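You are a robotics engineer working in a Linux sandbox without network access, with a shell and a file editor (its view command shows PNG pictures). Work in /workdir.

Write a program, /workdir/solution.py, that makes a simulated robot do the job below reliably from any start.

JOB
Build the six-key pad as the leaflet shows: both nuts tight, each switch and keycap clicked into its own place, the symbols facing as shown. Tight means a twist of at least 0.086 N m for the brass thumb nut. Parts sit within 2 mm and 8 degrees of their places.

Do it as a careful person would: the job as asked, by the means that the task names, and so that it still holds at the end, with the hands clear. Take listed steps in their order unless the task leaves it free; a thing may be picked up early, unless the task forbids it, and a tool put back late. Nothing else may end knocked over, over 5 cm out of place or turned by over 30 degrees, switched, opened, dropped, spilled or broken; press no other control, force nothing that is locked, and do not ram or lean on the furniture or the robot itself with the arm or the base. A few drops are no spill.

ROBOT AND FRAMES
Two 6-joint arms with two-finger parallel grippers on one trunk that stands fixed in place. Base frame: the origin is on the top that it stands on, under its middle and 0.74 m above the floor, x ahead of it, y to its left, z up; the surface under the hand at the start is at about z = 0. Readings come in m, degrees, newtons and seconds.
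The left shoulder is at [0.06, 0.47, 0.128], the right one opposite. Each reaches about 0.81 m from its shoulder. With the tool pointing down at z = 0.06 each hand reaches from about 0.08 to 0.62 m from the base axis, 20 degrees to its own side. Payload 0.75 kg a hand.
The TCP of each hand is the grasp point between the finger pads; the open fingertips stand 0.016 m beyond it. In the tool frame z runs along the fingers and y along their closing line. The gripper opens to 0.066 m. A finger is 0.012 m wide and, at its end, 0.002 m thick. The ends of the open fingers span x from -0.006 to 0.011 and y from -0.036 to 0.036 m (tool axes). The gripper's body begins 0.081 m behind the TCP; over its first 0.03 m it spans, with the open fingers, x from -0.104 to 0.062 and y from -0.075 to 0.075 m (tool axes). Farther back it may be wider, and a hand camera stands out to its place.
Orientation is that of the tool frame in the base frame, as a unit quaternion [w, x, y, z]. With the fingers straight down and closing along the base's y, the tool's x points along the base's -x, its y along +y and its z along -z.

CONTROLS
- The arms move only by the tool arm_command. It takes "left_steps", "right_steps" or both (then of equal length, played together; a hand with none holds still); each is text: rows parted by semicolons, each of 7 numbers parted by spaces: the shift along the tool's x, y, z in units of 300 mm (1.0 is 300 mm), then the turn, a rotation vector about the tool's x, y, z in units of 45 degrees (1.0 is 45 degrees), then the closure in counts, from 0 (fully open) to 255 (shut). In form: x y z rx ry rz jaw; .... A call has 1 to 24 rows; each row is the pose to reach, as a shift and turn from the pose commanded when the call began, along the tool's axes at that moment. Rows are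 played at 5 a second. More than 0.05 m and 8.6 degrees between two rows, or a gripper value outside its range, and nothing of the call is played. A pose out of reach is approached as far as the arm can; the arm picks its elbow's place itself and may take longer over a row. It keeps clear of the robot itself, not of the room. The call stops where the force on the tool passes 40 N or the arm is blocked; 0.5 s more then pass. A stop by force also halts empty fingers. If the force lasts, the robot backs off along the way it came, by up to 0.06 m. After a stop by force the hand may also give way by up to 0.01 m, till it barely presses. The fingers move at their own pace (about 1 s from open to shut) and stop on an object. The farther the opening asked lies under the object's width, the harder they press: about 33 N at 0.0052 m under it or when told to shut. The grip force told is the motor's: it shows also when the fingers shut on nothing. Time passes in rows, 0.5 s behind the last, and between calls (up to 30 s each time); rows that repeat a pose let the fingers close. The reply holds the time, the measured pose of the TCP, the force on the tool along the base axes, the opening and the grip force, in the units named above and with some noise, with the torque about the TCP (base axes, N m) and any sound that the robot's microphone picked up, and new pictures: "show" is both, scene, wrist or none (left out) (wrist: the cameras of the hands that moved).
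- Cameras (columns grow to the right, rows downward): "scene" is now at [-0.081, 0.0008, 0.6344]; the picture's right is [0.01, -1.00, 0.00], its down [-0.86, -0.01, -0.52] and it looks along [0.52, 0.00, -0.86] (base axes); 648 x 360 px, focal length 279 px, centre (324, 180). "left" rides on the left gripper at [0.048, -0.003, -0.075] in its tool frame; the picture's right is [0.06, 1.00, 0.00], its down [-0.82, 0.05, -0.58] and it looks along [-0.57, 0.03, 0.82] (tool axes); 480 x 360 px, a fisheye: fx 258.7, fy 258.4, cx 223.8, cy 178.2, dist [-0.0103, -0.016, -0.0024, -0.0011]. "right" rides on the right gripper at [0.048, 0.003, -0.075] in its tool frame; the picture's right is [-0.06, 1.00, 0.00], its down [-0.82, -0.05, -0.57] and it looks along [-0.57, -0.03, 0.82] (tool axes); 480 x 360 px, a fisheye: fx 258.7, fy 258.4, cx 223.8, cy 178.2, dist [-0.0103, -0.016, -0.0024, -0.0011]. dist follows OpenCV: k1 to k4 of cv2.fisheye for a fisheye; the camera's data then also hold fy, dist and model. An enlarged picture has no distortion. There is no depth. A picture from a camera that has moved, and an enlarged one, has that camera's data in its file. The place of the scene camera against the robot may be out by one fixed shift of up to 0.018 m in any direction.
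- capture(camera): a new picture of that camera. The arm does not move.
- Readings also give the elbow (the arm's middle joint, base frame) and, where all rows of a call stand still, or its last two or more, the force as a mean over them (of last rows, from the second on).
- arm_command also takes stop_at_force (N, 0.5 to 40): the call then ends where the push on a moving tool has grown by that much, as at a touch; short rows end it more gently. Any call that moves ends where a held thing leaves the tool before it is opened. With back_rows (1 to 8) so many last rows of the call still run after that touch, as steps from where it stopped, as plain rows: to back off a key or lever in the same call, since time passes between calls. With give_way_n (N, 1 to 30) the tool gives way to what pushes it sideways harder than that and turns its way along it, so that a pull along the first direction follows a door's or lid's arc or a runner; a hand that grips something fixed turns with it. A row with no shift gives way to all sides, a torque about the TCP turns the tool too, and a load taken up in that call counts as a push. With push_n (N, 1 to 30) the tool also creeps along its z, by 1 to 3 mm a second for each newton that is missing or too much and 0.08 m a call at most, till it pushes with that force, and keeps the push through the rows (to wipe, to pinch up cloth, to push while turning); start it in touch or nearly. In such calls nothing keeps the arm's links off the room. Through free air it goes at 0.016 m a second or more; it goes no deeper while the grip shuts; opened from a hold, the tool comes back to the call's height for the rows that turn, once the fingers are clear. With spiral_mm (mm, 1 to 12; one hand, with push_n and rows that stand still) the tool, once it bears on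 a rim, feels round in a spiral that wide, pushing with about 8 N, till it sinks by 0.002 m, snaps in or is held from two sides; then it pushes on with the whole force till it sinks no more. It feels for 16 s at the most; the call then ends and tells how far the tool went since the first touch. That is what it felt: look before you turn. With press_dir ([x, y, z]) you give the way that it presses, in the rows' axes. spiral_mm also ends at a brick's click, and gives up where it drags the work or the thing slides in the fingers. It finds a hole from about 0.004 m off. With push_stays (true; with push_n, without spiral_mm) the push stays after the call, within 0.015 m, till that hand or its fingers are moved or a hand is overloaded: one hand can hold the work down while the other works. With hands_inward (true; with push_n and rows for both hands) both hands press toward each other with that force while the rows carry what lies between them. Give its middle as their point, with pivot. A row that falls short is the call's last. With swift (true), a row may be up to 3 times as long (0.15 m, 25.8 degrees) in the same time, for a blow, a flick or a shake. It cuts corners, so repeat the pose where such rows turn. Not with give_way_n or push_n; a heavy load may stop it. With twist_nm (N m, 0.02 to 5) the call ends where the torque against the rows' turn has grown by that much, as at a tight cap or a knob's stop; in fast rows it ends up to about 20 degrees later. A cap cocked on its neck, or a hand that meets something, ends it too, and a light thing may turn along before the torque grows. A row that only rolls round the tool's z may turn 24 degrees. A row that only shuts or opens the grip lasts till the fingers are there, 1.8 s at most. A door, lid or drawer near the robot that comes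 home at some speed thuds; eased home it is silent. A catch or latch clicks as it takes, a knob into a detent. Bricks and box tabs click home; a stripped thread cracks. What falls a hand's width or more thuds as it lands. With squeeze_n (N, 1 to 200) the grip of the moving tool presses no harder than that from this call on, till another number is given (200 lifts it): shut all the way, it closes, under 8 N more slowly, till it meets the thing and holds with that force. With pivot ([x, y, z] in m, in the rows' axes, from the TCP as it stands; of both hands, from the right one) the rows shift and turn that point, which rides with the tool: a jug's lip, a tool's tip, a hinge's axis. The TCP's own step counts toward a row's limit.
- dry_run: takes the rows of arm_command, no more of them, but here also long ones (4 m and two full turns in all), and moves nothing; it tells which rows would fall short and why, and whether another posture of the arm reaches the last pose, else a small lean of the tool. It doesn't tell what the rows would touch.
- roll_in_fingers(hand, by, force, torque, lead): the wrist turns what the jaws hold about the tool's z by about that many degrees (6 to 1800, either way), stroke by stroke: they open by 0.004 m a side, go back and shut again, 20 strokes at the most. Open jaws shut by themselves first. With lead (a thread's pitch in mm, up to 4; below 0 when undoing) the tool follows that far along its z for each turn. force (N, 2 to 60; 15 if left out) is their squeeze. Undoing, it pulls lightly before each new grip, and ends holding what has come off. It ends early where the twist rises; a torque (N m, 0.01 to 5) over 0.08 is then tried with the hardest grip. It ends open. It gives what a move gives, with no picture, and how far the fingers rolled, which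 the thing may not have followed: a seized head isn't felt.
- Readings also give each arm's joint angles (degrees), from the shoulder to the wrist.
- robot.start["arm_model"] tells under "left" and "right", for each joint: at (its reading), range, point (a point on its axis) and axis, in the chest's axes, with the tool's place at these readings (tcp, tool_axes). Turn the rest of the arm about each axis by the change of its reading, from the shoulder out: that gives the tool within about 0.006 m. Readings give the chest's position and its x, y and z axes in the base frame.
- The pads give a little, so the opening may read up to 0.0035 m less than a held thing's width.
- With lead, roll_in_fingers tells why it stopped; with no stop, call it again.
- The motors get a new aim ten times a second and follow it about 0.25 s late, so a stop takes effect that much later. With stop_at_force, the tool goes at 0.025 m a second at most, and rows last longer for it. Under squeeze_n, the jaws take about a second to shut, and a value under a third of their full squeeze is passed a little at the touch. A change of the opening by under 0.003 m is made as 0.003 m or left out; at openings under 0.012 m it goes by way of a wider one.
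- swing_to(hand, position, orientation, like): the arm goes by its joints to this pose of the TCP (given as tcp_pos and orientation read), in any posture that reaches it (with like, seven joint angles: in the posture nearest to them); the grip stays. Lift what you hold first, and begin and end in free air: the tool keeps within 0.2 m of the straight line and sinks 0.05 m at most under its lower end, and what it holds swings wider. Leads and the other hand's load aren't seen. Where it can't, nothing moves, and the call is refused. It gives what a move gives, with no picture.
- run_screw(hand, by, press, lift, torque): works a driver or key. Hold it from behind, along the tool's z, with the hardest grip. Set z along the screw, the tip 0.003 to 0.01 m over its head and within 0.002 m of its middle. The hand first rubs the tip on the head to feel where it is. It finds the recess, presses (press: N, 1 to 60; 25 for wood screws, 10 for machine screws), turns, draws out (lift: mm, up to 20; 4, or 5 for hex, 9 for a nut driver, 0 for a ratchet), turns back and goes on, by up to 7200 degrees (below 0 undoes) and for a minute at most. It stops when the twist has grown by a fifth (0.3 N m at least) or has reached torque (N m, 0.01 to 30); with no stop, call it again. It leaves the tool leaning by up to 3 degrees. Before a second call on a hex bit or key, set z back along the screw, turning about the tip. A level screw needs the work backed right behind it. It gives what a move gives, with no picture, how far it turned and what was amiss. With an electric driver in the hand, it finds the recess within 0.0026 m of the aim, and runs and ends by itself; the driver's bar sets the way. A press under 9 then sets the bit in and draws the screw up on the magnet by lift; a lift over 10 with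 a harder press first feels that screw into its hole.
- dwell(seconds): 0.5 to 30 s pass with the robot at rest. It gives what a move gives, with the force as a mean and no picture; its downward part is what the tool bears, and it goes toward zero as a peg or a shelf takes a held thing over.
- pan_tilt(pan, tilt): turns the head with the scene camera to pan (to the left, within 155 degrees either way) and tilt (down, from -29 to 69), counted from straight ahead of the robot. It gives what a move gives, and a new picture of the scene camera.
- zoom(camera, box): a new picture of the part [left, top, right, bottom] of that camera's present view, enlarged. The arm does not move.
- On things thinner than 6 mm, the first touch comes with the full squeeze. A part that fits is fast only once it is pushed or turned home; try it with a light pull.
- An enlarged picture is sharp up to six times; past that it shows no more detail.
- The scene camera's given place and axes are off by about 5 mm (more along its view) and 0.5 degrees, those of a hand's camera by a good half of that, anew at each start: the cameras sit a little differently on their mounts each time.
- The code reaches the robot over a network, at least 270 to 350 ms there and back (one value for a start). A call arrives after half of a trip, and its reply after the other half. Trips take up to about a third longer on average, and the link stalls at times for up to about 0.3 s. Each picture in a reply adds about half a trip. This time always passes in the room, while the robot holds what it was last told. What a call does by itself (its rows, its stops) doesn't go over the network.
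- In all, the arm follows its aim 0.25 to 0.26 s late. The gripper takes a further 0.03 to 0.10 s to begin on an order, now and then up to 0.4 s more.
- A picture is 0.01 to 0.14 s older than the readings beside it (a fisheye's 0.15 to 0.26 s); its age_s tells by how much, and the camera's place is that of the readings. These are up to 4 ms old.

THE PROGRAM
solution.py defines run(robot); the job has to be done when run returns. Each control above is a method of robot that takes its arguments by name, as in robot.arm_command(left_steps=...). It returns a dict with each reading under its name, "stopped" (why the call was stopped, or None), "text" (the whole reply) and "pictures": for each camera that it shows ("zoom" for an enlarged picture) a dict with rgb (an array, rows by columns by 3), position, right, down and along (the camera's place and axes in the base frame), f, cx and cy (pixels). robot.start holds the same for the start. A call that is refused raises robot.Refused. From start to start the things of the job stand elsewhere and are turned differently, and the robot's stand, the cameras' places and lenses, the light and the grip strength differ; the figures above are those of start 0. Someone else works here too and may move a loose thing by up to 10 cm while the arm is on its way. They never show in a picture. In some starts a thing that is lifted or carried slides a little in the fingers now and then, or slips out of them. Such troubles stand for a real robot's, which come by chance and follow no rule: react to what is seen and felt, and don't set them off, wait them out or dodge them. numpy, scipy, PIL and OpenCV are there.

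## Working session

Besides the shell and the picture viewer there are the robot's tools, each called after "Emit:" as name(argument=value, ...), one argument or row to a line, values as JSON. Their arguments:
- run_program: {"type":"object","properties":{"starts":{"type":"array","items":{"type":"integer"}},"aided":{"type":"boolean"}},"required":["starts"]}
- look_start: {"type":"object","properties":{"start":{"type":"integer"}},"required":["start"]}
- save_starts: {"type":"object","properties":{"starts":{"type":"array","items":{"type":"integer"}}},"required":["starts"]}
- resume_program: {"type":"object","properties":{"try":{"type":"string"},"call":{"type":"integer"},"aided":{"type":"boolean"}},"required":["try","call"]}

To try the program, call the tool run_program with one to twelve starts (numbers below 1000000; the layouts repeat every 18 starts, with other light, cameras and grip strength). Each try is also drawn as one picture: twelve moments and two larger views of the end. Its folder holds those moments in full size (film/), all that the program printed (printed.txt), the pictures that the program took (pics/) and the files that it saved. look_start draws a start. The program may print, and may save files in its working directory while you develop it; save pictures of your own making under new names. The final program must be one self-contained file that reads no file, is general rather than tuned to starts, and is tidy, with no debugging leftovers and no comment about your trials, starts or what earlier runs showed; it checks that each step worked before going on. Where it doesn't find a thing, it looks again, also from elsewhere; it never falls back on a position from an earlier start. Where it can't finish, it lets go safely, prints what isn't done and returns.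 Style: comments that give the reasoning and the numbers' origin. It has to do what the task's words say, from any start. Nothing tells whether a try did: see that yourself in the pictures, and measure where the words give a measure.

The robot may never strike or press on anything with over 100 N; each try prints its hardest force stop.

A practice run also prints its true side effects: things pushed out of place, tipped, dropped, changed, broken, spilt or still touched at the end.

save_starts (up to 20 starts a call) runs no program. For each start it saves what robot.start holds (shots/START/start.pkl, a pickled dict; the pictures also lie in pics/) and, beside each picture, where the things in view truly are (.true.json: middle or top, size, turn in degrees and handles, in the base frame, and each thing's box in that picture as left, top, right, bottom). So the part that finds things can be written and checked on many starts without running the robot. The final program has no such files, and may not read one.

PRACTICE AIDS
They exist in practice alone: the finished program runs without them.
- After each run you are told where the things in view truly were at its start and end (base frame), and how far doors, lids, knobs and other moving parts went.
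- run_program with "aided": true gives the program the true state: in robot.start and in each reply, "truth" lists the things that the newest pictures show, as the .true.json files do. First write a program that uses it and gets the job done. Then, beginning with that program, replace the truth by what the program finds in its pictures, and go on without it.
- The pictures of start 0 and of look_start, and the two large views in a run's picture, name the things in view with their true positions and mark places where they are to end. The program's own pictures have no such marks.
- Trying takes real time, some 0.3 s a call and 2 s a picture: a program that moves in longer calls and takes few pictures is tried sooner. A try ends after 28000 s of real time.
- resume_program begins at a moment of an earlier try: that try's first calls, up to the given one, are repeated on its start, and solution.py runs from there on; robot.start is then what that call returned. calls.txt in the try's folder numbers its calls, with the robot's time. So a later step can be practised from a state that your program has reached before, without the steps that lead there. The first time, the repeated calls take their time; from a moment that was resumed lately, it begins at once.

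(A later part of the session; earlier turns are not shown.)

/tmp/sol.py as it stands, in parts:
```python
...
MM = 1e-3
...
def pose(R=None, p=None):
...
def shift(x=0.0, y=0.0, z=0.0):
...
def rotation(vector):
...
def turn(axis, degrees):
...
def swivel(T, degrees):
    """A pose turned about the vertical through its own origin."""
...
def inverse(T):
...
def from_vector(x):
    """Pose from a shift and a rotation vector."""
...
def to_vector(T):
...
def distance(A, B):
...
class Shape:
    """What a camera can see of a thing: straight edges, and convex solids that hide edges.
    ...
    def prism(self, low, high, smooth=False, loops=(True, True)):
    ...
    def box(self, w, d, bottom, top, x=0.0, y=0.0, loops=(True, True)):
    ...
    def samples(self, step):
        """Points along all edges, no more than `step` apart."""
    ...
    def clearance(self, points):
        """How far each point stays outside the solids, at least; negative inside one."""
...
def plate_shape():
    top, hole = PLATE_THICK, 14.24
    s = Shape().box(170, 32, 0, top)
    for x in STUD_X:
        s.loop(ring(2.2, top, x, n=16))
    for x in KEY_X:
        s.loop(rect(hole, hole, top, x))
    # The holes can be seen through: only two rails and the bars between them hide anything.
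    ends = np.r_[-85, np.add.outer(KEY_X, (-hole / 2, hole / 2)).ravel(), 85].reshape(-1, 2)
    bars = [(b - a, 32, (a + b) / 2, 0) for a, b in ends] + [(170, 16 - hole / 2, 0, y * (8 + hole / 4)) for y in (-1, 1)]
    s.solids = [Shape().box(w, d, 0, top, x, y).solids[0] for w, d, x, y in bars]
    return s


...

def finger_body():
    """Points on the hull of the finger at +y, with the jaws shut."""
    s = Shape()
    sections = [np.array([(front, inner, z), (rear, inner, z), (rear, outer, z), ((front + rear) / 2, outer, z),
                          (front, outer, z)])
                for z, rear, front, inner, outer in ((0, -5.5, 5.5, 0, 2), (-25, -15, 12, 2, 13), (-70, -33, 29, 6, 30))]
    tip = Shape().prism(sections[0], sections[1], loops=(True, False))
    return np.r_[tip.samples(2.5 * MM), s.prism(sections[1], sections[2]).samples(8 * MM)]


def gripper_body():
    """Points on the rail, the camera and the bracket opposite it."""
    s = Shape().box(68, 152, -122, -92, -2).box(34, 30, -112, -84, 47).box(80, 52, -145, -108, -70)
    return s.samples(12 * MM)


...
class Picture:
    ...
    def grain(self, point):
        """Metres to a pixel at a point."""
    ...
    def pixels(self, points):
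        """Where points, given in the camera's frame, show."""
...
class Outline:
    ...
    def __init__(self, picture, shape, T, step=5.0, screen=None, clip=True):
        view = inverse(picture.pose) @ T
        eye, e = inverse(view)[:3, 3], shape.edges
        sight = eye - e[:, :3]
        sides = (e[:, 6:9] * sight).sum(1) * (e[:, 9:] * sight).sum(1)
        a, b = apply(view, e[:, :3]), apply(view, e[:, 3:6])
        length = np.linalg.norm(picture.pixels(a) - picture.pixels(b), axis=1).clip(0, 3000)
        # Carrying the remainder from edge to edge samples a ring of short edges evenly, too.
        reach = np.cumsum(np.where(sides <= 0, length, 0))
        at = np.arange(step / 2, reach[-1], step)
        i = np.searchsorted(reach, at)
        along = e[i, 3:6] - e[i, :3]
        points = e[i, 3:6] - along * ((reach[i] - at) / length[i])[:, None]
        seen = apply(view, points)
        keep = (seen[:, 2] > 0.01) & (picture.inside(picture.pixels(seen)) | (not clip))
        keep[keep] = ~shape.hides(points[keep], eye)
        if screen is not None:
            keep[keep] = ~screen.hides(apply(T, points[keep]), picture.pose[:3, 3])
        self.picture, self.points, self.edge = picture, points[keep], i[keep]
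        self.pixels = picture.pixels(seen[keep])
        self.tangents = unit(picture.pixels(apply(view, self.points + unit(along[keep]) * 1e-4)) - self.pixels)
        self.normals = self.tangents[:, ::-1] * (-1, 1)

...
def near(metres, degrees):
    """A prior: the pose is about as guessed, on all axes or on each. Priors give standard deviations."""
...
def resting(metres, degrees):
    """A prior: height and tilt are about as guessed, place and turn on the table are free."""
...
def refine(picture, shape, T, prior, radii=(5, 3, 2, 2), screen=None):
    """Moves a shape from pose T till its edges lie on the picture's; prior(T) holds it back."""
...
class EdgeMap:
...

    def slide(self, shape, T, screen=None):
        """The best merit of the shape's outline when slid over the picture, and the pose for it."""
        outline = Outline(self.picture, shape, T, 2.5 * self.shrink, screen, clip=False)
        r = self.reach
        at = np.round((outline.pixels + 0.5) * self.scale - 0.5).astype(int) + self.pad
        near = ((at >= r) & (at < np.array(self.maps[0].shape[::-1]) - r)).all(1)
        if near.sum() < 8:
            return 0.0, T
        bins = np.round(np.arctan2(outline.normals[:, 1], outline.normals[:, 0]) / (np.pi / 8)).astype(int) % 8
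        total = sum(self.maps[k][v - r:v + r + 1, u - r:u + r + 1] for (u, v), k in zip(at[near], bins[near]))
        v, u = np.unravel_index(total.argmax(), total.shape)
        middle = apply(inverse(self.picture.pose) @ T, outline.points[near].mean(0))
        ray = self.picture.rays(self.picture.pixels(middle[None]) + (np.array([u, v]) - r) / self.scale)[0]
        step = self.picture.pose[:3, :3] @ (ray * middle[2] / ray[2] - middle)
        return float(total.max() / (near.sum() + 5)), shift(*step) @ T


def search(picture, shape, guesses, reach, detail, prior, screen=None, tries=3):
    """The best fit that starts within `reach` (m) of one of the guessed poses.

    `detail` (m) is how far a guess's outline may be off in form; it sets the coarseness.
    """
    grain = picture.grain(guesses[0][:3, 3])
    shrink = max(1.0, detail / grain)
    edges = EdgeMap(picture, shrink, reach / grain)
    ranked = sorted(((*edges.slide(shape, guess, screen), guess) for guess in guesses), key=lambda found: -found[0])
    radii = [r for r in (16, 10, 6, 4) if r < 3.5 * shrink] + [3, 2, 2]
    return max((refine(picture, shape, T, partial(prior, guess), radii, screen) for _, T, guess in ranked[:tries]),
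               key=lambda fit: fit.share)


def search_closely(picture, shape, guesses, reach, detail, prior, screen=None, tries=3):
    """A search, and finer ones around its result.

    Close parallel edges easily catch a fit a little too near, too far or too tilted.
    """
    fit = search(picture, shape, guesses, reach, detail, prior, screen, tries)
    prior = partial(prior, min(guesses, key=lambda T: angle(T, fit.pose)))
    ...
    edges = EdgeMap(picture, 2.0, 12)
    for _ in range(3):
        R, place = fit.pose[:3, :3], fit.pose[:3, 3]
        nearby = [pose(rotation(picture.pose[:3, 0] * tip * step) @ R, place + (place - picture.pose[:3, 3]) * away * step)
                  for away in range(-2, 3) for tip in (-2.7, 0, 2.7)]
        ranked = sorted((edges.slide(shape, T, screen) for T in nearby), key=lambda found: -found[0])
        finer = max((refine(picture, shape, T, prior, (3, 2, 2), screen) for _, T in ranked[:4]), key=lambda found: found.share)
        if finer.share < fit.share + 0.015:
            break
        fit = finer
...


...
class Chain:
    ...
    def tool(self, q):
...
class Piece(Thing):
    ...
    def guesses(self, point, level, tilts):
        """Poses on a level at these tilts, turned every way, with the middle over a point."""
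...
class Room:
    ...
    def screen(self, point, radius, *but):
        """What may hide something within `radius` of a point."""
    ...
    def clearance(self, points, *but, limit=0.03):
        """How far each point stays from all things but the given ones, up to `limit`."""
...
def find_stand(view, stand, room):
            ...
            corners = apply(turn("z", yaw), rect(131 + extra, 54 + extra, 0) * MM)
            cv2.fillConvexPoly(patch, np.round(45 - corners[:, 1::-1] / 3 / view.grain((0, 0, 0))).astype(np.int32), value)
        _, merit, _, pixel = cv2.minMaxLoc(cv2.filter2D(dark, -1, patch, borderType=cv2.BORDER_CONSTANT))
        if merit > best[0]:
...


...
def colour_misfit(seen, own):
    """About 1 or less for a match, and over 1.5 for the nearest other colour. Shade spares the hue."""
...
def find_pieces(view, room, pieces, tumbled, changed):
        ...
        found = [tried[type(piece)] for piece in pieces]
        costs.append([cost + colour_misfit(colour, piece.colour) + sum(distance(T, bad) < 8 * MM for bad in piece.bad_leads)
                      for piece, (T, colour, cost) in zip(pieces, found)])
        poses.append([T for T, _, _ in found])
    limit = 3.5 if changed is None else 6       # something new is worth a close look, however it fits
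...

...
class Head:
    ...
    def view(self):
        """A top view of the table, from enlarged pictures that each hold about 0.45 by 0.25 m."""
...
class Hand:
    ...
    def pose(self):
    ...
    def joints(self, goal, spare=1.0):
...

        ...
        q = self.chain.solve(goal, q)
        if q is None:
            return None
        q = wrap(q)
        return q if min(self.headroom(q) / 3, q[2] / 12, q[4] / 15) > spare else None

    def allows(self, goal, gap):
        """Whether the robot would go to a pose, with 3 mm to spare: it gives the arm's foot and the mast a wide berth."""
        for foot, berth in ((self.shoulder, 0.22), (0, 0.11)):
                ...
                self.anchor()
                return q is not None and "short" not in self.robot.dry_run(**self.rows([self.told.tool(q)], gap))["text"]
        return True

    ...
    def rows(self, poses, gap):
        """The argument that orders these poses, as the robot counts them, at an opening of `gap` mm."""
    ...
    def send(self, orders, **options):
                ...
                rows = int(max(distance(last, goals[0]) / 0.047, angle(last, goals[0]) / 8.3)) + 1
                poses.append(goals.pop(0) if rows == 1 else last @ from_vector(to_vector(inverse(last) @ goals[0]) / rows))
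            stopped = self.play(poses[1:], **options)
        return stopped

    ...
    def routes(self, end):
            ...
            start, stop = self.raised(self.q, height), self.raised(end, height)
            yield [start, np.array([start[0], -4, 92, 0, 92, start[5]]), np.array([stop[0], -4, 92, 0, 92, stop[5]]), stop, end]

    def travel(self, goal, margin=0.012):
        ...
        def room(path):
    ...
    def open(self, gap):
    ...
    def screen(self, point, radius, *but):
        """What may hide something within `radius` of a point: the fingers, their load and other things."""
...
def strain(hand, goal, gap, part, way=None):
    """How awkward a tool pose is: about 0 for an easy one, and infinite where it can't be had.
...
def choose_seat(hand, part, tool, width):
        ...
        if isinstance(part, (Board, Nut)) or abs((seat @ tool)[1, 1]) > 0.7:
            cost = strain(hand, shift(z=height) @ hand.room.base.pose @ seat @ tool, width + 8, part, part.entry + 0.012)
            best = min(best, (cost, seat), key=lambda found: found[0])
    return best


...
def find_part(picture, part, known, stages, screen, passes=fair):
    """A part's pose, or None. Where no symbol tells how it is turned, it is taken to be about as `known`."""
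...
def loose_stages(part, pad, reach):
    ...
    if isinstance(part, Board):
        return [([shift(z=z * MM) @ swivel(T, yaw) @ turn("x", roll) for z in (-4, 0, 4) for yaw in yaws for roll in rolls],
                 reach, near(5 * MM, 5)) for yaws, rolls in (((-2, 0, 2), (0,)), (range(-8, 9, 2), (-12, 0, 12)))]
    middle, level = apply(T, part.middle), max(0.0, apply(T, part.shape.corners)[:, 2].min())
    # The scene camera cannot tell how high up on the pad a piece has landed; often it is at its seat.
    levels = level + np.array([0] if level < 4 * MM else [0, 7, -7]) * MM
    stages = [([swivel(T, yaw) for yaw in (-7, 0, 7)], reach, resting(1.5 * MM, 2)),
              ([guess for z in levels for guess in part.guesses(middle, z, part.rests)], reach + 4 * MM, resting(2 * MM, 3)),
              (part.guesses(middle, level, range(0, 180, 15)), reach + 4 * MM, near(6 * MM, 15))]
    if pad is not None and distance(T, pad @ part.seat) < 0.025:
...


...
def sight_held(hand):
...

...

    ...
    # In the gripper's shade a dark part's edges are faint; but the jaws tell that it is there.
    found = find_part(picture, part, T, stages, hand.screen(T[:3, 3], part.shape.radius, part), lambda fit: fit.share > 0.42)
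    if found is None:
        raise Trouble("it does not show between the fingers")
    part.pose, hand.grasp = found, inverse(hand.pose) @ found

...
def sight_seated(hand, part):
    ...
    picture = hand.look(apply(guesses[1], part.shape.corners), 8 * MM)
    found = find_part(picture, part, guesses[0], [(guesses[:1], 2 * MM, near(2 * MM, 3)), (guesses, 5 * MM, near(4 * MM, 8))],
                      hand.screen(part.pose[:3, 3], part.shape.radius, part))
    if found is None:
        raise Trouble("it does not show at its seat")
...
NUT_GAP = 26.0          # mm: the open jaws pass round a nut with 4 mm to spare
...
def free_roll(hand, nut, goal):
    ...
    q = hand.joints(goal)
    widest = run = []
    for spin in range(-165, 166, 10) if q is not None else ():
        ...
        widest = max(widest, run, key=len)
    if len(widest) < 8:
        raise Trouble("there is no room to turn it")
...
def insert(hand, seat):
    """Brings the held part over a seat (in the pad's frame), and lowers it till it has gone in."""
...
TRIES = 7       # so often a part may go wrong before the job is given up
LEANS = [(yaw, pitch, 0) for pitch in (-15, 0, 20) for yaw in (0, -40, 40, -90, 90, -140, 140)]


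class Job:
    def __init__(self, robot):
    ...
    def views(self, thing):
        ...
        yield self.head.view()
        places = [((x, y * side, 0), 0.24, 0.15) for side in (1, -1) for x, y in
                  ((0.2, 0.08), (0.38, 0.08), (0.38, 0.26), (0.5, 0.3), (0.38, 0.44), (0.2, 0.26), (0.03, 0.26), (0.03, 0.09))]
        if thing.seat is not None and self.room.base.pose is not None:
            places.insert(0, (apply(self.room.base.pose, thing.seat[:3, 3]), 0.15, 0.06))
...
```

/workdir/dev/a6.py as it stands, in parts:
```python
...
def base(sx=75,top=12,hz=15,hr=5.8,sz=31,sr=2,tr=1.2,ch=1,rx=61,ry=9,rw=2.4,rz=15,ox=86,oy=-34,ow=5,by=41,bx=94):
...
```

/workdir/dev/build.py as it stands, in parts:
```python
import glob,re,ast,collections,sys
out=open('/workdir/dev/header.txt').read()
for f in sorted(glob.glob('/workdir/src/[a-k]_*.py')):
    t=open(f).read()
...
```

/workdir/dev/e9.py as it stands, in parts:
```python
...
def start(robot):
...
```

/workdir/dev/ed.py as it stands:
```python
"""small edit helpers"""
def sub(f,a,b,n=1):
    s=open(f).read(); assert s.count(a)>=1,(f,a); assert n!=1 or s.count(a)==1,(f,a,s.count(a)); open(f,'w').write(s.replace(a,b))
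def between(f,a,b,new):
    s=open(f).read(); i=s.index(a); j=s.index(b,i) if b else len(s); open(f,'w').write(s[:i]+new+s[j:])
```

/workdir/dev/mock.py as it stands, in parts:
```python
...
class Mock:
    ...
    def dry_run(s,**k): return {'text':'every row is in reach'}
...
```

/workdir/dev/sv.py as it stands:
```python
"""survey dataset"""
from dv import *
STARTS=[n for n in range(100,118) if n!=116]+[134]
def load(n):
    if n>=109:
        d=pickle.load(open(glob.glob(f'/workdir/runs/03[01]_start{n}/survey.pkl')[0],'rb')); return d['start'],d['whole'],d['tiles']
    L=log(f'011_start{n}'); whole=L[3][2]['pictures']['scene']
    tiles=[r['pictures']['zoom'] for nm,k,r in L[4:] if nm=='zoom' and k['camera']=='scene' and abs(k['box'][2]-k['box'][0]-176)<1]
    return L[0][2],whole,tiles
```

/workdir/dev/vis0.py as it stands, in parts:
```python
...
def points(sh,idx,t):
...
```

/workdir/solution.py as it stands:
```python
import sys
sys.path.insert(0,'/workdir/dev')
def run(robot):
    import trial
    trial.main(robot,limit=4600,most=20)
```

```bash
cd /workdir; cp -r src dev/src_054; cat > /tmp/t1.py <<'EOF'
import sys; sys.path.insert(0,'/workdir/dev')
from ed import *
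B,C,E,F,G,H,I,J,K=['/workdir/src/'+x+'.py' for x in 'b_shapes c_vision e_things f_survey g_hand h_plan i_sight j_skills k_job'.split()]
sub(B,'''    bars = [(b - a, 32, (a + b) / 2, 0) for a, b in ends] + [(170, 16 - hole / 2, 0, y * (8 + hole / 4)) for y in (-1, 1)]
    s.solids = [Shape().box(w, d, 0, top, x, y).solids[0] for w, d, x, y in bars]
''','''    bars = [(b - a, 32, (a + b) / 2, 0) for a, b in ends]
    rails = [(170, 16 - hole / 2, 0, side * (8 + hole / 4)) for side in (-1, 1)]
    s.solids = [Shape().box(w, d, 0, top, x, y).solids[0] for w, d, x, y in bars + rails]
''')
between(B,'def finger_body():','def gripper_body','''def finger_body():
    """Points on the hull of the finger at +y, with the jaws shut."""
    end, knee, root = (np.array([(front, inner, z), (rear, inner, z), (rear, outer, z), ((front + rear) / 2, outer, z),
                                 (front, outer, z)])
                       for z, rear, front, inner, outer in ((0, -5.5, 5.5, 0, 2), (-25, -15, 12, 2, 13),
                                                            (-70, -33, 29, 6, 30)))
    tip, shank = Shape().prism(end, knee, loops=(True, False)), Shape().prism(knee, root)
    return np.r_[tip.samples(2.5 * MM), shank.samples(8 * MM)]


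''')
sub(C,'self.picture, self.points, self.edge = picture, points[keep], i[keep]\n        self.pixels = picture.pixels(seen[keep])',
      'self.picture, self.points, self.pixels = picture, points[keep], picture.pixels(seen[keep])')
s=open(C).read(); i=s.index('    def slide('); j=s.index('def search(')
import re
s=s[:i]+re.sub(r'\bnear\b','within',s[i:j])+s[j:]; open(C,'w').write(s)
sub(C,'''        R, place = fit.pose[:3, :3], fit.pose[:3, 3]
        nearby = [pose(rotation(picture.pose[:3, 0] * tip * step) @ R, place + (place - picture.pose[:3, 3]) * away * step)
''','''        R, place, sight = fit.pose[:3, :3], fit.pose[:3, 3], fit.pose[:3, 3] - picture.pose[:3, 3]
        nearby = [pose(rotation(picture.pose[:3, 0] * tip * step) @ R, place + sight * away * step)
''')
sub(C,'''        finer = max((refine(picture, shape, T, prior, (3, 2, 2), screen) for _, T in ranked[:4]), key=lambda found: found.share)
''','''        finer = max((refine(picture, shape, T, prior, (3, 2, 2), screen) for _, T in ranked[:4]),
                    key=lambda found: found.share)
''')
sub(F,'''            cv2.fillConvexPoly(patch, np.round(45 - corners[:, 1::-1] / 3 / view.grain((0, 0, 0))).astype(np.int32), value)
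''','''            pixels = np.round(45 - corners[:, 1::-1] / 3 / view.grain((0, 0, 0)))
            cv2.fillConvexPoly(patch, pixels.astype(np.int32), value)
''')
sub(F,'''        costs.append([cost + colour_misfit(colour, piece.colour) + sum(distance(T, bad) < 8 * MM for bad in piece.bad_leads)
''','''        costs.append([cost + colour_misfit(colour, piece.colour)
                      + sum(distance(T, bad) < 8 * MM for bad in piece.bad_leads)
''')
sub(G,'''"""Whether the robot would go to a pose, with 3 mm to spare: it gives the arm's foot and the mast a wide berth."""''',
'''"""Whether the robot would go to a pose, with 3 mm to spare: it keeps well off its own foot and the mast."""''')
sub(G,'''                return q is not None and "short" not in self.robot.dry_run(**self.rows([self.told.tool(q)], gap))["text"]
''','''                if q is None:
                    return False
                return "short" not in self.robot.dry_run(**self.rows([self.told.tool(q)], gap))["text"]
''')
sub(G,'''                poses.append(goals.pop(0) if rows == 1 else last @ from_vector(to_vector(inverse(last) @ goals[0]) / rows))
''','''                step = from_vector(to_vector(inverse(last) @ goals[0]) / rows)
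                poses.append(goals.pop(0) if rows == 1 else last @ step)
''')
sub(G,'''            yield [start, np.array([start[0], -4, 92, 0, 92, start[5]]), np.array([stop[0], -4, 92, 0, 92, stop[5]]), stop, end]
''','''            yield [start, *(np.array([q[0], -4, 92, 0, 92, q[5]]) for q in (start, stop)), stop, end]
''')
sub(H,'''            cost = strain(hand, shift(z=height) @ hand.room.base.pose @ seat @ tool, width + 8, part, part.entry + 0.012)
            best = min(best, (cost, seat), key=lambda found: found[0])
''','''            goal = shift(z=height) @ hand.room.base.pose @ seat @ tool
            best = min(best, (strain(hand, goal, width + 8, part, part.entry + 0.012), seat), key=lambda pair: pair[0])
''')
sub(I,'''        return [([shift(z=z * MM) @ swivel(T, yaw) @ turn("x", roll) for z in (-4, 0, 4) for yaw in yaws for roll in rolls],
''','''        return [([shift(z=z * MM) @ swivel(T, yaw) @ turn("x", roll) for z, yaw, roll in product((-4, 0, 4), yaws, rolls)],
''')
between(I,'''        return [([shift(z=z * MM) @ swivel(T, yaw) @ turn("x", roll) for z, yaw''','    middle, level = apply','''        turns = product((-2, 0, 2), (0,)), product(range(-8, 9, 2), (-12, 0, 12))
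        return [([shift(z=z * MM) @ swivel(T, yaw) @ turn("x", roll) for z, (yaw, roll) in product((-4, 0, 4), stage)],
                 reach, near(5 * MM, 5)) for stage in turns]
''')
sub(I,'''    stages = [([swivel(T, yaw) for yaw in (-7, 0, 7)], reach, resting(1.5 * MM, 2)),
              ([guess for z in levels for guess in part.guesses(middle, z, part.rests)], reach + 4 * MM, resting(2 * MM, 3)),
''','''    on_sides = [guess for z in levels for guess in part.guesses(middle, z, part.rests)]
    stages = [([swivel(T, yaw) for yaw in (-7, 0, 7)], reach, resting(1.5 * MM, 2)),
              (on_sides, reach + 4 * MM, resting(2 * MM, 3)),
''')
sub(I,'''    found = find_part(picture, part, T, stages, hand.screen(T[:3, 3], part.shape.radius, part), lambda fit: fit.share > 0.42)
''','''    found = find_part(picture, part, T, stages, hand.screen(T[:3, 3], part.shape.radius, part),
                      lambda fit: fit.share > 0.42)
''')
sub(I,'''    found = find_part(picture, part, guesses[0], [(guesses[:1], 2 * MM, near(2 * MM, 3)), (guesses, 5 * MM, near(4 * MM, 8))],
                      hand.screen(part.pose[:3, 3], part.shape.radius, part))
''','''    stages = [(guesses[:1], 2 * MM, near(2 * MM, 3)), (guesses, 5 * MM, near(4 * MM, 8))]
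    found = find_part(picture, part, guesses[0], stages, hand.screen(part.pose[:3, 3], part.shape.radius, part))
''')
between(K,'        places = [((x, y * side, 0), 0.24, 0.15)','        if thing.seat is not None','''        places = [((x, y * side, 0), 0.24, 0.15) for side in (1, -1) for x, y in OUTLOOKS]
''')
sub(K,'''LEANS = [(yaw, pitch, 0) for pitch in (-15, 0, 20) for yaw in (0, -40, 40, -90, 90, -140, 140)]
''','''LEANS = [(yaw, pitch, 0) for pitch in (-15, 0, 20) for yaw in (0, -40, 40, -90, 90, -140, 140)]
# Views 0.3 m wide of these points (x, y) cover one half of the table, as far as an arm reaches.
OUTLOOKS = ((0.2, 0.08), (0.38, 0.08), (0.38, 0.26), (0.5, 0.3), (0.38, 0.44), (0.2, 0.26), (0.03, 0.26), (0.03, 0.09))
''')
between(J,'    widest = run = []','    if len(widest) < 8','''    widest = stretch = []
    for spin in range(-165, 166, 10) if q is not None else ():
        free = hand.clearance([hand.chain.tool(np.r_[q[:5], spin * hand.sense])], NUT_GAP, nut)[0] > 1.5 * MM
        stretch = stretch + [spin] if free else []
        widest = max(widest, stretch, key=len)
''')
EOF
python /tmp/t1.py && python dev/build.py /tmp/sol.py; diff -r dev/src_054 src | grep -v Binary | head -170
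```

```text
unused: ['run']
twice: []
  local unused is_home {'pad'}
2474 lines; longest 120 over 120: 0
diff -r dev/src_054/b_shapes.py src/b_shapes.py
155,156c155,157
<     bars = [(b - a, 32, (a + b) / 2, 0) for a, b in ends] + [(170, 16 - hole / 2, 0, y * (8 + hole / 4)) for y in (-1, 1)]
<     s.solids = [Shape().box(w, d, 0, top, x, y).solids[0] for w, d, x, y in bars]
---
>     bars = [(b - a, 32, (a + b) / 2, 0) for a, b in ends]
>     rails = [(170, 16 - hole / 2, 0, side * (8 + hole / 4)) for side in (-1, 1)]
>     s.solids = [Shape().box(w, d, 0, top, x, y).solids[0] for w, d, x, y in bars + rails]
252,257c253,258
<     s = Shape()
<     sections = [np.array([(front, inner, z), (rear, inner, z), (rear, outer, z), ((front + rear) / 2, outer, z),
<                           (front, outer, z)])
<                 for z, rear, front, inner, outer in ((0, -5.5, 5.5, 0, 2), (-25, -15, 12, 2, 13), (-70, -33, 29, 6, 30))]
<     tip = Shape().prism(sections[0], sections[1], loops=(True, False))
<     return np.r_[tip.samples(2.5 * MM), s.prism(sections[1], sections[2]).samples(8 * MM)]
---
>     end, knee, root = (np.array([(front, inner, z), (rear, inner, z), (rear, outer, z), ((front + rear) / 2, outer, z),
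>                                  (front, outer, z)])
>                        for z, rear, front, inner, outer in ((0, -5.5, 5.5, 0, 2), (-25, -15, 12, 2, 13),
>                                                             (-70, -33, 29, 6, 30)))
>     tip, shank = Shape().prism(end, knee, loops=(True, False)), Shape().prism(knee, root)
>     return np.r_[tip.samples(2.5 * MM), shank.samples(8 * MM)]
diff -r dev/src_054/c_vision.py src/c_vision.py
86,87c86
<         self.picture, self.points, self.edge = picture, points[keep], i[keep]
<         self.pixels = picture.pixels(seen[keep])
---
>         self.picture, self.points, self.pixels = picture, points[keep], picture.pixels(seen[keep])
184,185c183,184
<         near = ((at >= r) & (at < np.array(self.maps[0].shape[::-1]) - r)).all(1)
<         if near.sum() < 8:
---
>         within = ((at >= r) & (at < np.array(self.maps[0].shape[::-1]) - r)).all(1)
>         if within.sum() < 8:
188c187
<         total = sum(self.maps[k][v - r:v + r + 1, u - r:u + r + 1] for (u, v), k in zip(at[near], bins[near]))
---
>         total = sum(self.maps[k][v - r:v + r + 1, u - r:u + r + 1] for (u, v), k in zip(at[within], bins[within]))
190c189
<         middle = apply(inverse(self.picture.pose) @ T, outline.points[near].mean(0))
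---
>         middle = apply(inverse(self.picture.pose) @ T, outline.points[within].mean(0))
193c192
<         return float(total.max() / (near.sum() + 5)), shift(*step) @ T
---
>         return float(total.max() / (within.sum() + 5)), shift(*step) @ T
220,221c219,220
<         R, place = fit.pose[:3, :3], fit.pose[:3, 3]
<         nearby = [pose(rotation(picture.pose[:3, 0] * tip * step) @ R, place + (place - picture.pose[:3, 3]) * away * step)
---
>         R, place, sight = fit.pose[:3, :3], fit.pose[:3, 3], fit.pose[:3, 3] - picture.pose[:3, 3]
>         nearby = [pose(rotation(picture.pose[:3, 0] * tip * step) @ R, place + sight * away * step)
224c223,224
<         finer = max((refine(picture, shape, T, prior, (3, 2, 2), screen) for _, T in ranked[:4]), key=lambda found: found.share)
---
>         finer = max((refine(picture, shape, T, prior, (3, 2, 2), screen) for _, T in ranked[:4]),
>                     key=lambda found: found.share)
diff -r dev/src_054/f_survey.py src/f_survey.py
82c82,83
<             cv2.fillConvexPoly(patch, np.round(45 - corners[:, 1::-1] / 3 / view.grain((0, 0, 0))).astype(np.int32), value)
---
>             pixels = np.round(45 - corners[:, 1::-1] / 3 / view.grain((0, 0, 0)))
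>             cv2.fillConvexPoly(patch, pixels.astype(np.int32), value)
172c173,174
<         costs.append([cost + colour_misfit(colour, piece.colour) + sum(distance(T, bad) < 8 * MM for bad in piece.bad_leads)
---
>         costs.append([cost + colour_misfit(colour, piece.colour)
>                       + sum(distance(T, bad) < 8 * MM for bad in piece.bad_leads)
diff -r dev/src_054/g_hand.py src/g_hand.py
95c95
<         """Whether the robot would go to a pose, with 3 mm to spare: it gives the arm's foot and the mast a wide berth."""
---
>         """Whether the robot would go to a pose, with 3 mm to spare: it keeps well off its own foot and the mast."""
101c101,103
<                 return q is not None and "short" not in self.robot.dry_run(**self.rows([self.told.tool(q)], gap))["text"]
---
>                 if q is None:
>                     return False
>                 return "short" not in self.robot.dry_run(**self.rows([self.told.tool(q)], gap))["text"]
158c160,161
<                 poses.append(goals.pop(0) if rows == 1 else last @ from_vector(to_vector(inverse(last) @ goals[0]) / rows))
---
>                 step = from_vector(to_vector(inverse(last) @ goals[0]) / rows)
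>                 poses.append(goals.pop(0) if rows == 1 else last @ step)
208c211
<             yield [start, np.array([start[0], -4, 92, 0, 92, start[5]]), np.array([stop[0], -4, 92, 0, 92, stop[5]]), stop, end]
---
>             yield [start, *(np.array([q[0], -4, 92, 0, 92, q[5]]) for q in (start, stop)), stop, end]
diff -r dev/src_054/h_plan.py src/h_plan.py
122,123c122,123
<             cost = strain(hand, shift(z=height) @ hand.room.base.pose @ seat @ tool, width + 8, part, part.entry + 0.012)
<             best = min(best, (cost, seat), key=lambda found: found[0])
---
>             goal = shift(z=height) @ hand.room.base.pose @ seat @ tool
>             best = min(best, (strain(hand, goal, width + 8, part, part.entry + 0.012), seat), key=lambda pair: pair[0])
diff -r dev/src_054/i_sight.py src/i_sight.py
111,112c111,113
<         return [([shift(z=z * MM) @ swivel(T, yaw) @ turn("x", roll) for z in (-4, 0, 4) for yaw in yaws for roll in rolls],
<                  reach, near(5 * MM, 5)) for yaws, rolls in (((-2, 0, 2), (0,)), (range(-8, 9, 2), (-12, 0, 12)))]
---
>         turns = product((-2, 0, 2), (0,)), product(range(-8, 9, 2), (-12, 0, 12))
>         return [([shift(z=z * MM) @ swivel(T, yaw) @ turn("x", roll) for z, (yaw, roll) in product((-4, 0, 4), stage)],
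>                  reach, near(5 * MM, 5)) for stage in turns]
115a117
>     on_sides = [guess for z in levels for guess in part.guesses(middle, z, part.rests)]
117c119
<               ([guess for z in levels for guess in part.guesses(middle, z, part.rests)], reach + 4 * MM, resting(2 * MM, 3)),
---
>               (on_sides, reach + 4 * MM, resting(2 * MM, 3)),
152c154,155
<     found = find_part(picture, part, T, stages, hand.screen(T[:3, 3], part.shape.radius, part), lambda fit: fit.share > 0.42)
---
>     found = find_part(picture, part, T, stages, hand.screen(T[:3, 3], part.shape.radius, part),
>                       lambda fit: fit.share > 0.42)
206,207c209,210
<     found = find_part(picture, part, guesses[0], [(guesses[:1], 2 * MM, near(2 * MM, 3)), (guesses, 5 * MM, near(4 * MM, 8))],
<                       hand.screen(part.pose[:3, 3], part.shape.radius, part))
---
>     stages = [(guesses[:1], 2 * MM, near(2 * MM, 3)), (guesses, 5 * MM, near(4 * MM, 8))]
>     found = find_part(picture, part, guesses[0], stages, hand.screen(part.pose[:3, 3], part.shape.radius, part))
diff -r dev/src_054/j_skills.py src/j_skills.py
54c54
<     widest = run = []
---
>     widest = stretch = []
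57,58c57,58
<         run = run + [spin] if free else []
<         widest = max(widest, run, key=len)
---
>         stretch = stretch + [spin] if free else []
>         widest = max(widest, stretch, key=len)
diff -r dev/src_054/k_job.py src/k_job.py
7a8,9
> # Views 0.3 m wide of these points (x, y) cover one half of the table, as far as an arm reaches.
> OUTLOOKS = ((0.2, 0.08), (0.38, 0.08), (0.38, 0.26), (0.5, 0.3), (0.38, 0.44), (0.2, 0.26), (0.03, 0.26), (0.03, 0.09))
98,99c100
<         places = [((x, y * side, 0), 0.24, 0.15) for side in (1, -1) for x, y in
<                   ((0.2, 0.08), (0.38, 0.08), (0.38, 0.26), (0.5, 0.3), (0.38, 0.44), (0.2, 0.26), (0.03, 0.26), (0.03, 0.09))]
---
>         places = [((x, y * side, 0), 0.24, 0.15) for side in (1, -1) for x, y in OUTLOOKS]
```

```bash
cd /workdir; ls runs | grep -E 'start(2|116|133)$'; for d in $(ls -d runs/*start116 runs/*start133 runs/*start2); do echo $d $(ls $d/pics 2>/dev/null | wc -l); done; python - <<'EOF'
import glob,cv2,numpy as np
for d in sorted(glob.glob('/workdir/runs/*start116')+glob.glob('/workdir/runs/*start133')+glob.glob('/workdir/runs/*start2')):
    fs=sorted(glob.glob(d+'/pics/*.png'))
    for f in fs[:6]:
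        im=cv2.imread(f).astype(float)
        b=cv2.blur(im,(25,25))
        print(f[-40:],im.shape,im.mean().round(2),im.std().round(2),im.max(),b.min().round(2),b.max().round(2))
EOF
```

```text
006_start2
030_start116
032_start2
042_start133
runs/006_start2 76
runs/030_start116 20
runs/032_start2 68
runs/042_start133 68
orkdir/runs/006_start2/pics/000_left.png (360, 480, 3) 19.51 2.87 25.0 0.17 21.11
rkdir/runs/006_start2/pics/000_right.png (360, 480, 3) 21.62 3.38 30.0 0.34 25.33
rkdir/runs/006_start2/pics/000_scene.png (360, 648, 3) 22.36 3.04 248.0 18.5 30.14
rkdir/runs/006_start2/pics/001_scene.png (360, 648, 3) 22.36 3.06 250.0 18.58 30.16
rkdir/runs/006_start2/pics/003_scene.png (360, 648, 3) 22.34 2.88 36.0 18.42 30.29
rkdir/runs/006_start2/pics/006_right.png (360, 480, 3) 21.2 3.32 30.0 0.32 24.88
kdir/runs/030_start116/pics/000_left.png (360, 480, 3) 17.17 4.05 218.0 0.45 45.28
dir/runs/030_start116/pics/000_right.png (360, 480, 3) 18.63 2.97 26.0 0.32 21.34
dir/runs/030_start116/pics/000_scene.png (360, 648, 3) 20.38 2.46 202.0 17.57 49.27
dir/runs/030_start116/pics/006_scene.png (360, 648, 3) 20.32 0.97 24.0 17.46 21.23
kdir/runs/030_start116/pics/007_zoom.png (360, 648, 3) 20.31 0.76 24.0 19.92 20.73
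kdir/runs/030_start116/pics/008_zoom.png (360, 648, 3) 20.31 0.76 24.0 19.91 20.73
orkdir/runs/032_start2/pics/000_left.png (360, 480, 3) 19.51 2.87 25.0 0.17 21.11
rkdir/runs/032_start2/pics/000_right.png (360, 480, 3) 21.62 3.38 30.0 0.34 25.33
rkdir/runs/032_start2/pics/000_scene.png (360, 648, 3) 22.36 3.04 248.0 18.5 30.14
rkdir/runs/032_start2/pics/001_scene.png (360, 648, 3) 22.35 2.89 36.0 18.58 30.16
rkdir/runs/032_start2/pics/007_scene.png (360, 648, 3) 22.35 2.92 96.0 18.42 30.38
orkdir/runs/032_start2/pics/008_zoom.png (360, 648, 3) 22.26 1.79 31.0 21.55 23.0
kdir/runs/042_start133/pics/000_left.png (360, 480, 3) 17.01 2.57 21.0 0.16 19.11
dir/runs/042_start133/pics/000_right.png (360, 480, 3) 13.13 2.43 21.0 0.41 14.33
dir/runs/042_start133/pics/000_scene.png (360, 648, 3) 18.62 1.89 28.0 16.45 20.64
dir/runs/042_start133/pics/001_scene.png (360, 648, 3) 18.61 1.89 27.0 16.78 20.76
dir/runs/042_start133/pics/007_scene.png (360, 648, 3) 18.6 1.89 28.0 16.47 20.78
kdir/runs/042_start133/pics/008_zoom.png (360, 648, 3) 18.6 1.83 27.0 17.29 19.96
```

```bash
cd /workdir; python - <<'EOF'
import glob,cv2,numpy as np
rows=[]
for d in ['032_start2','042_start133','030_start116']:
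    fs=sorted(glob.glob('/workdir/runs/'+d+'/pics/*.png'))
    sc=[f for f in fs if 'scene' in f][1:]
    z=[f for f in fs if 'zoom' in f]
    l=[f for f in fs if 'left' in f][:1]
    row=[]
    for f in (sc[-1],z[min(5,len(z)-1)],l[0]):
        im=cv2.imread(f).astype(np.float32); im=cv2.resize(im,(540,300))
        b=cv2.GaussianBlur(im,(0,0),2); lo,hi=np.percentile(b,[3,99])
        row.append(((b-lo)/(hi-lo)*255).clip(0,255))
    rows.append(np.hstack(row))
cv2.imwrite('/tmp/dark.png',np.vstack(rows).astype(np.uint8))
EOF
```

```text
(no output)
```

View /tmp/dark.png

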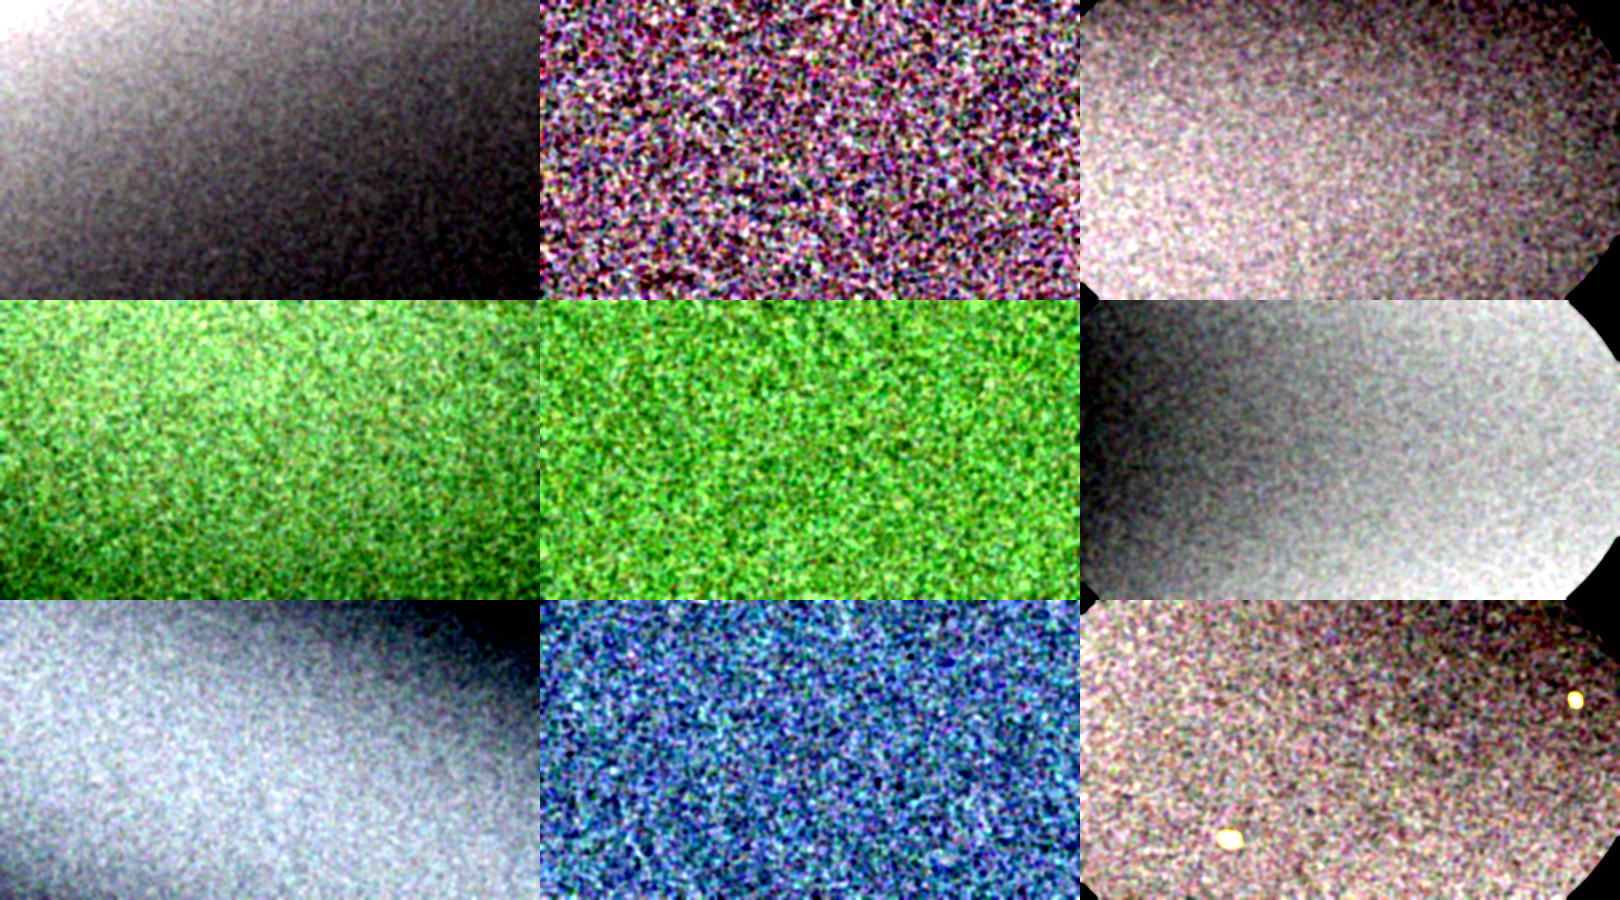

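```bash
cd /workdir; (cd dev; OMP_NUM_THREADS=1 python mock.py 107 2>&1 | tail -2); python dev/build.py; head -32 solution.py; python -c "import solution; print(solution.run)"; grep -nE 'open\(|pickle|truth|start [0-9]|run 0|trial|TODO|debug' solution.py; cp solution.py dev/solution_055.py; ls dev/STOP; df -h /workdir | tail -1
```

```text
left 4 right 8 done 107 sim 1637 s, real 55 s, cpu 55 s, calls 1128
unused: ['run']
twice: []
  local unused is_home {'pad'}
2474 lines; longest 120 over 120: 0
"""Builds the six-key pad of the leaflet: circuit board, plate, two thumb nuts, six switches, six keycaps.

The arms' readings are off by millimetres and degrees, while a switch has 0.15 mm to spare in its
hole. So everything rests on fitting wire models of the things to the cameras' pictures:

1. The scene camera finds all things on the table, and each arm is calibrated by looking at the base.
2. Each part is looked at from close by, taken, and laid down anew if it has to be stood up or handed over.
3. Over its seat, the part and the pad are seen from one place, so that the camera's errors cancel.
4. A step counts as done by what is seen, felt or heard: a board lies flat, a nut stops at its
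   twist, a switch or keycap clicks. After a mishap the table is surveyed again and the step repeated.

Lengths are in metres and angles in degrees, unless a comment says otherwise.
"""
import copy
from contextlib import suppress
from functools import partial
from itertools import islice, product

import cv2
import numpy as np
from scipy.optimize import linear_sum_assignment
from scipy.spatial import ConvexHull
from scipy.spatial.transform import Rotation

MM = 1e-3
DEG = np.pi / 180


# ---------------------------------------------------------------- poses (4 x 4, metres)

def pose(R=None, p=None):
    T = np.eye(4)
<function run at 0x7fae505a0a40>
1507:    def open(self, gap):
1548:            self.open(gap)
2029:    hand.open(gap)
2042:    hand.open(hand.gap + 10)
2122:        hand.open(grasp.opening)
2143:    hand.open(0)
2435:                hand.open(hand.gap + 8)
/dev/vda        252G   13G   69G  16% /
ls: cannot access 'dev/STOP': No such file or directory
```

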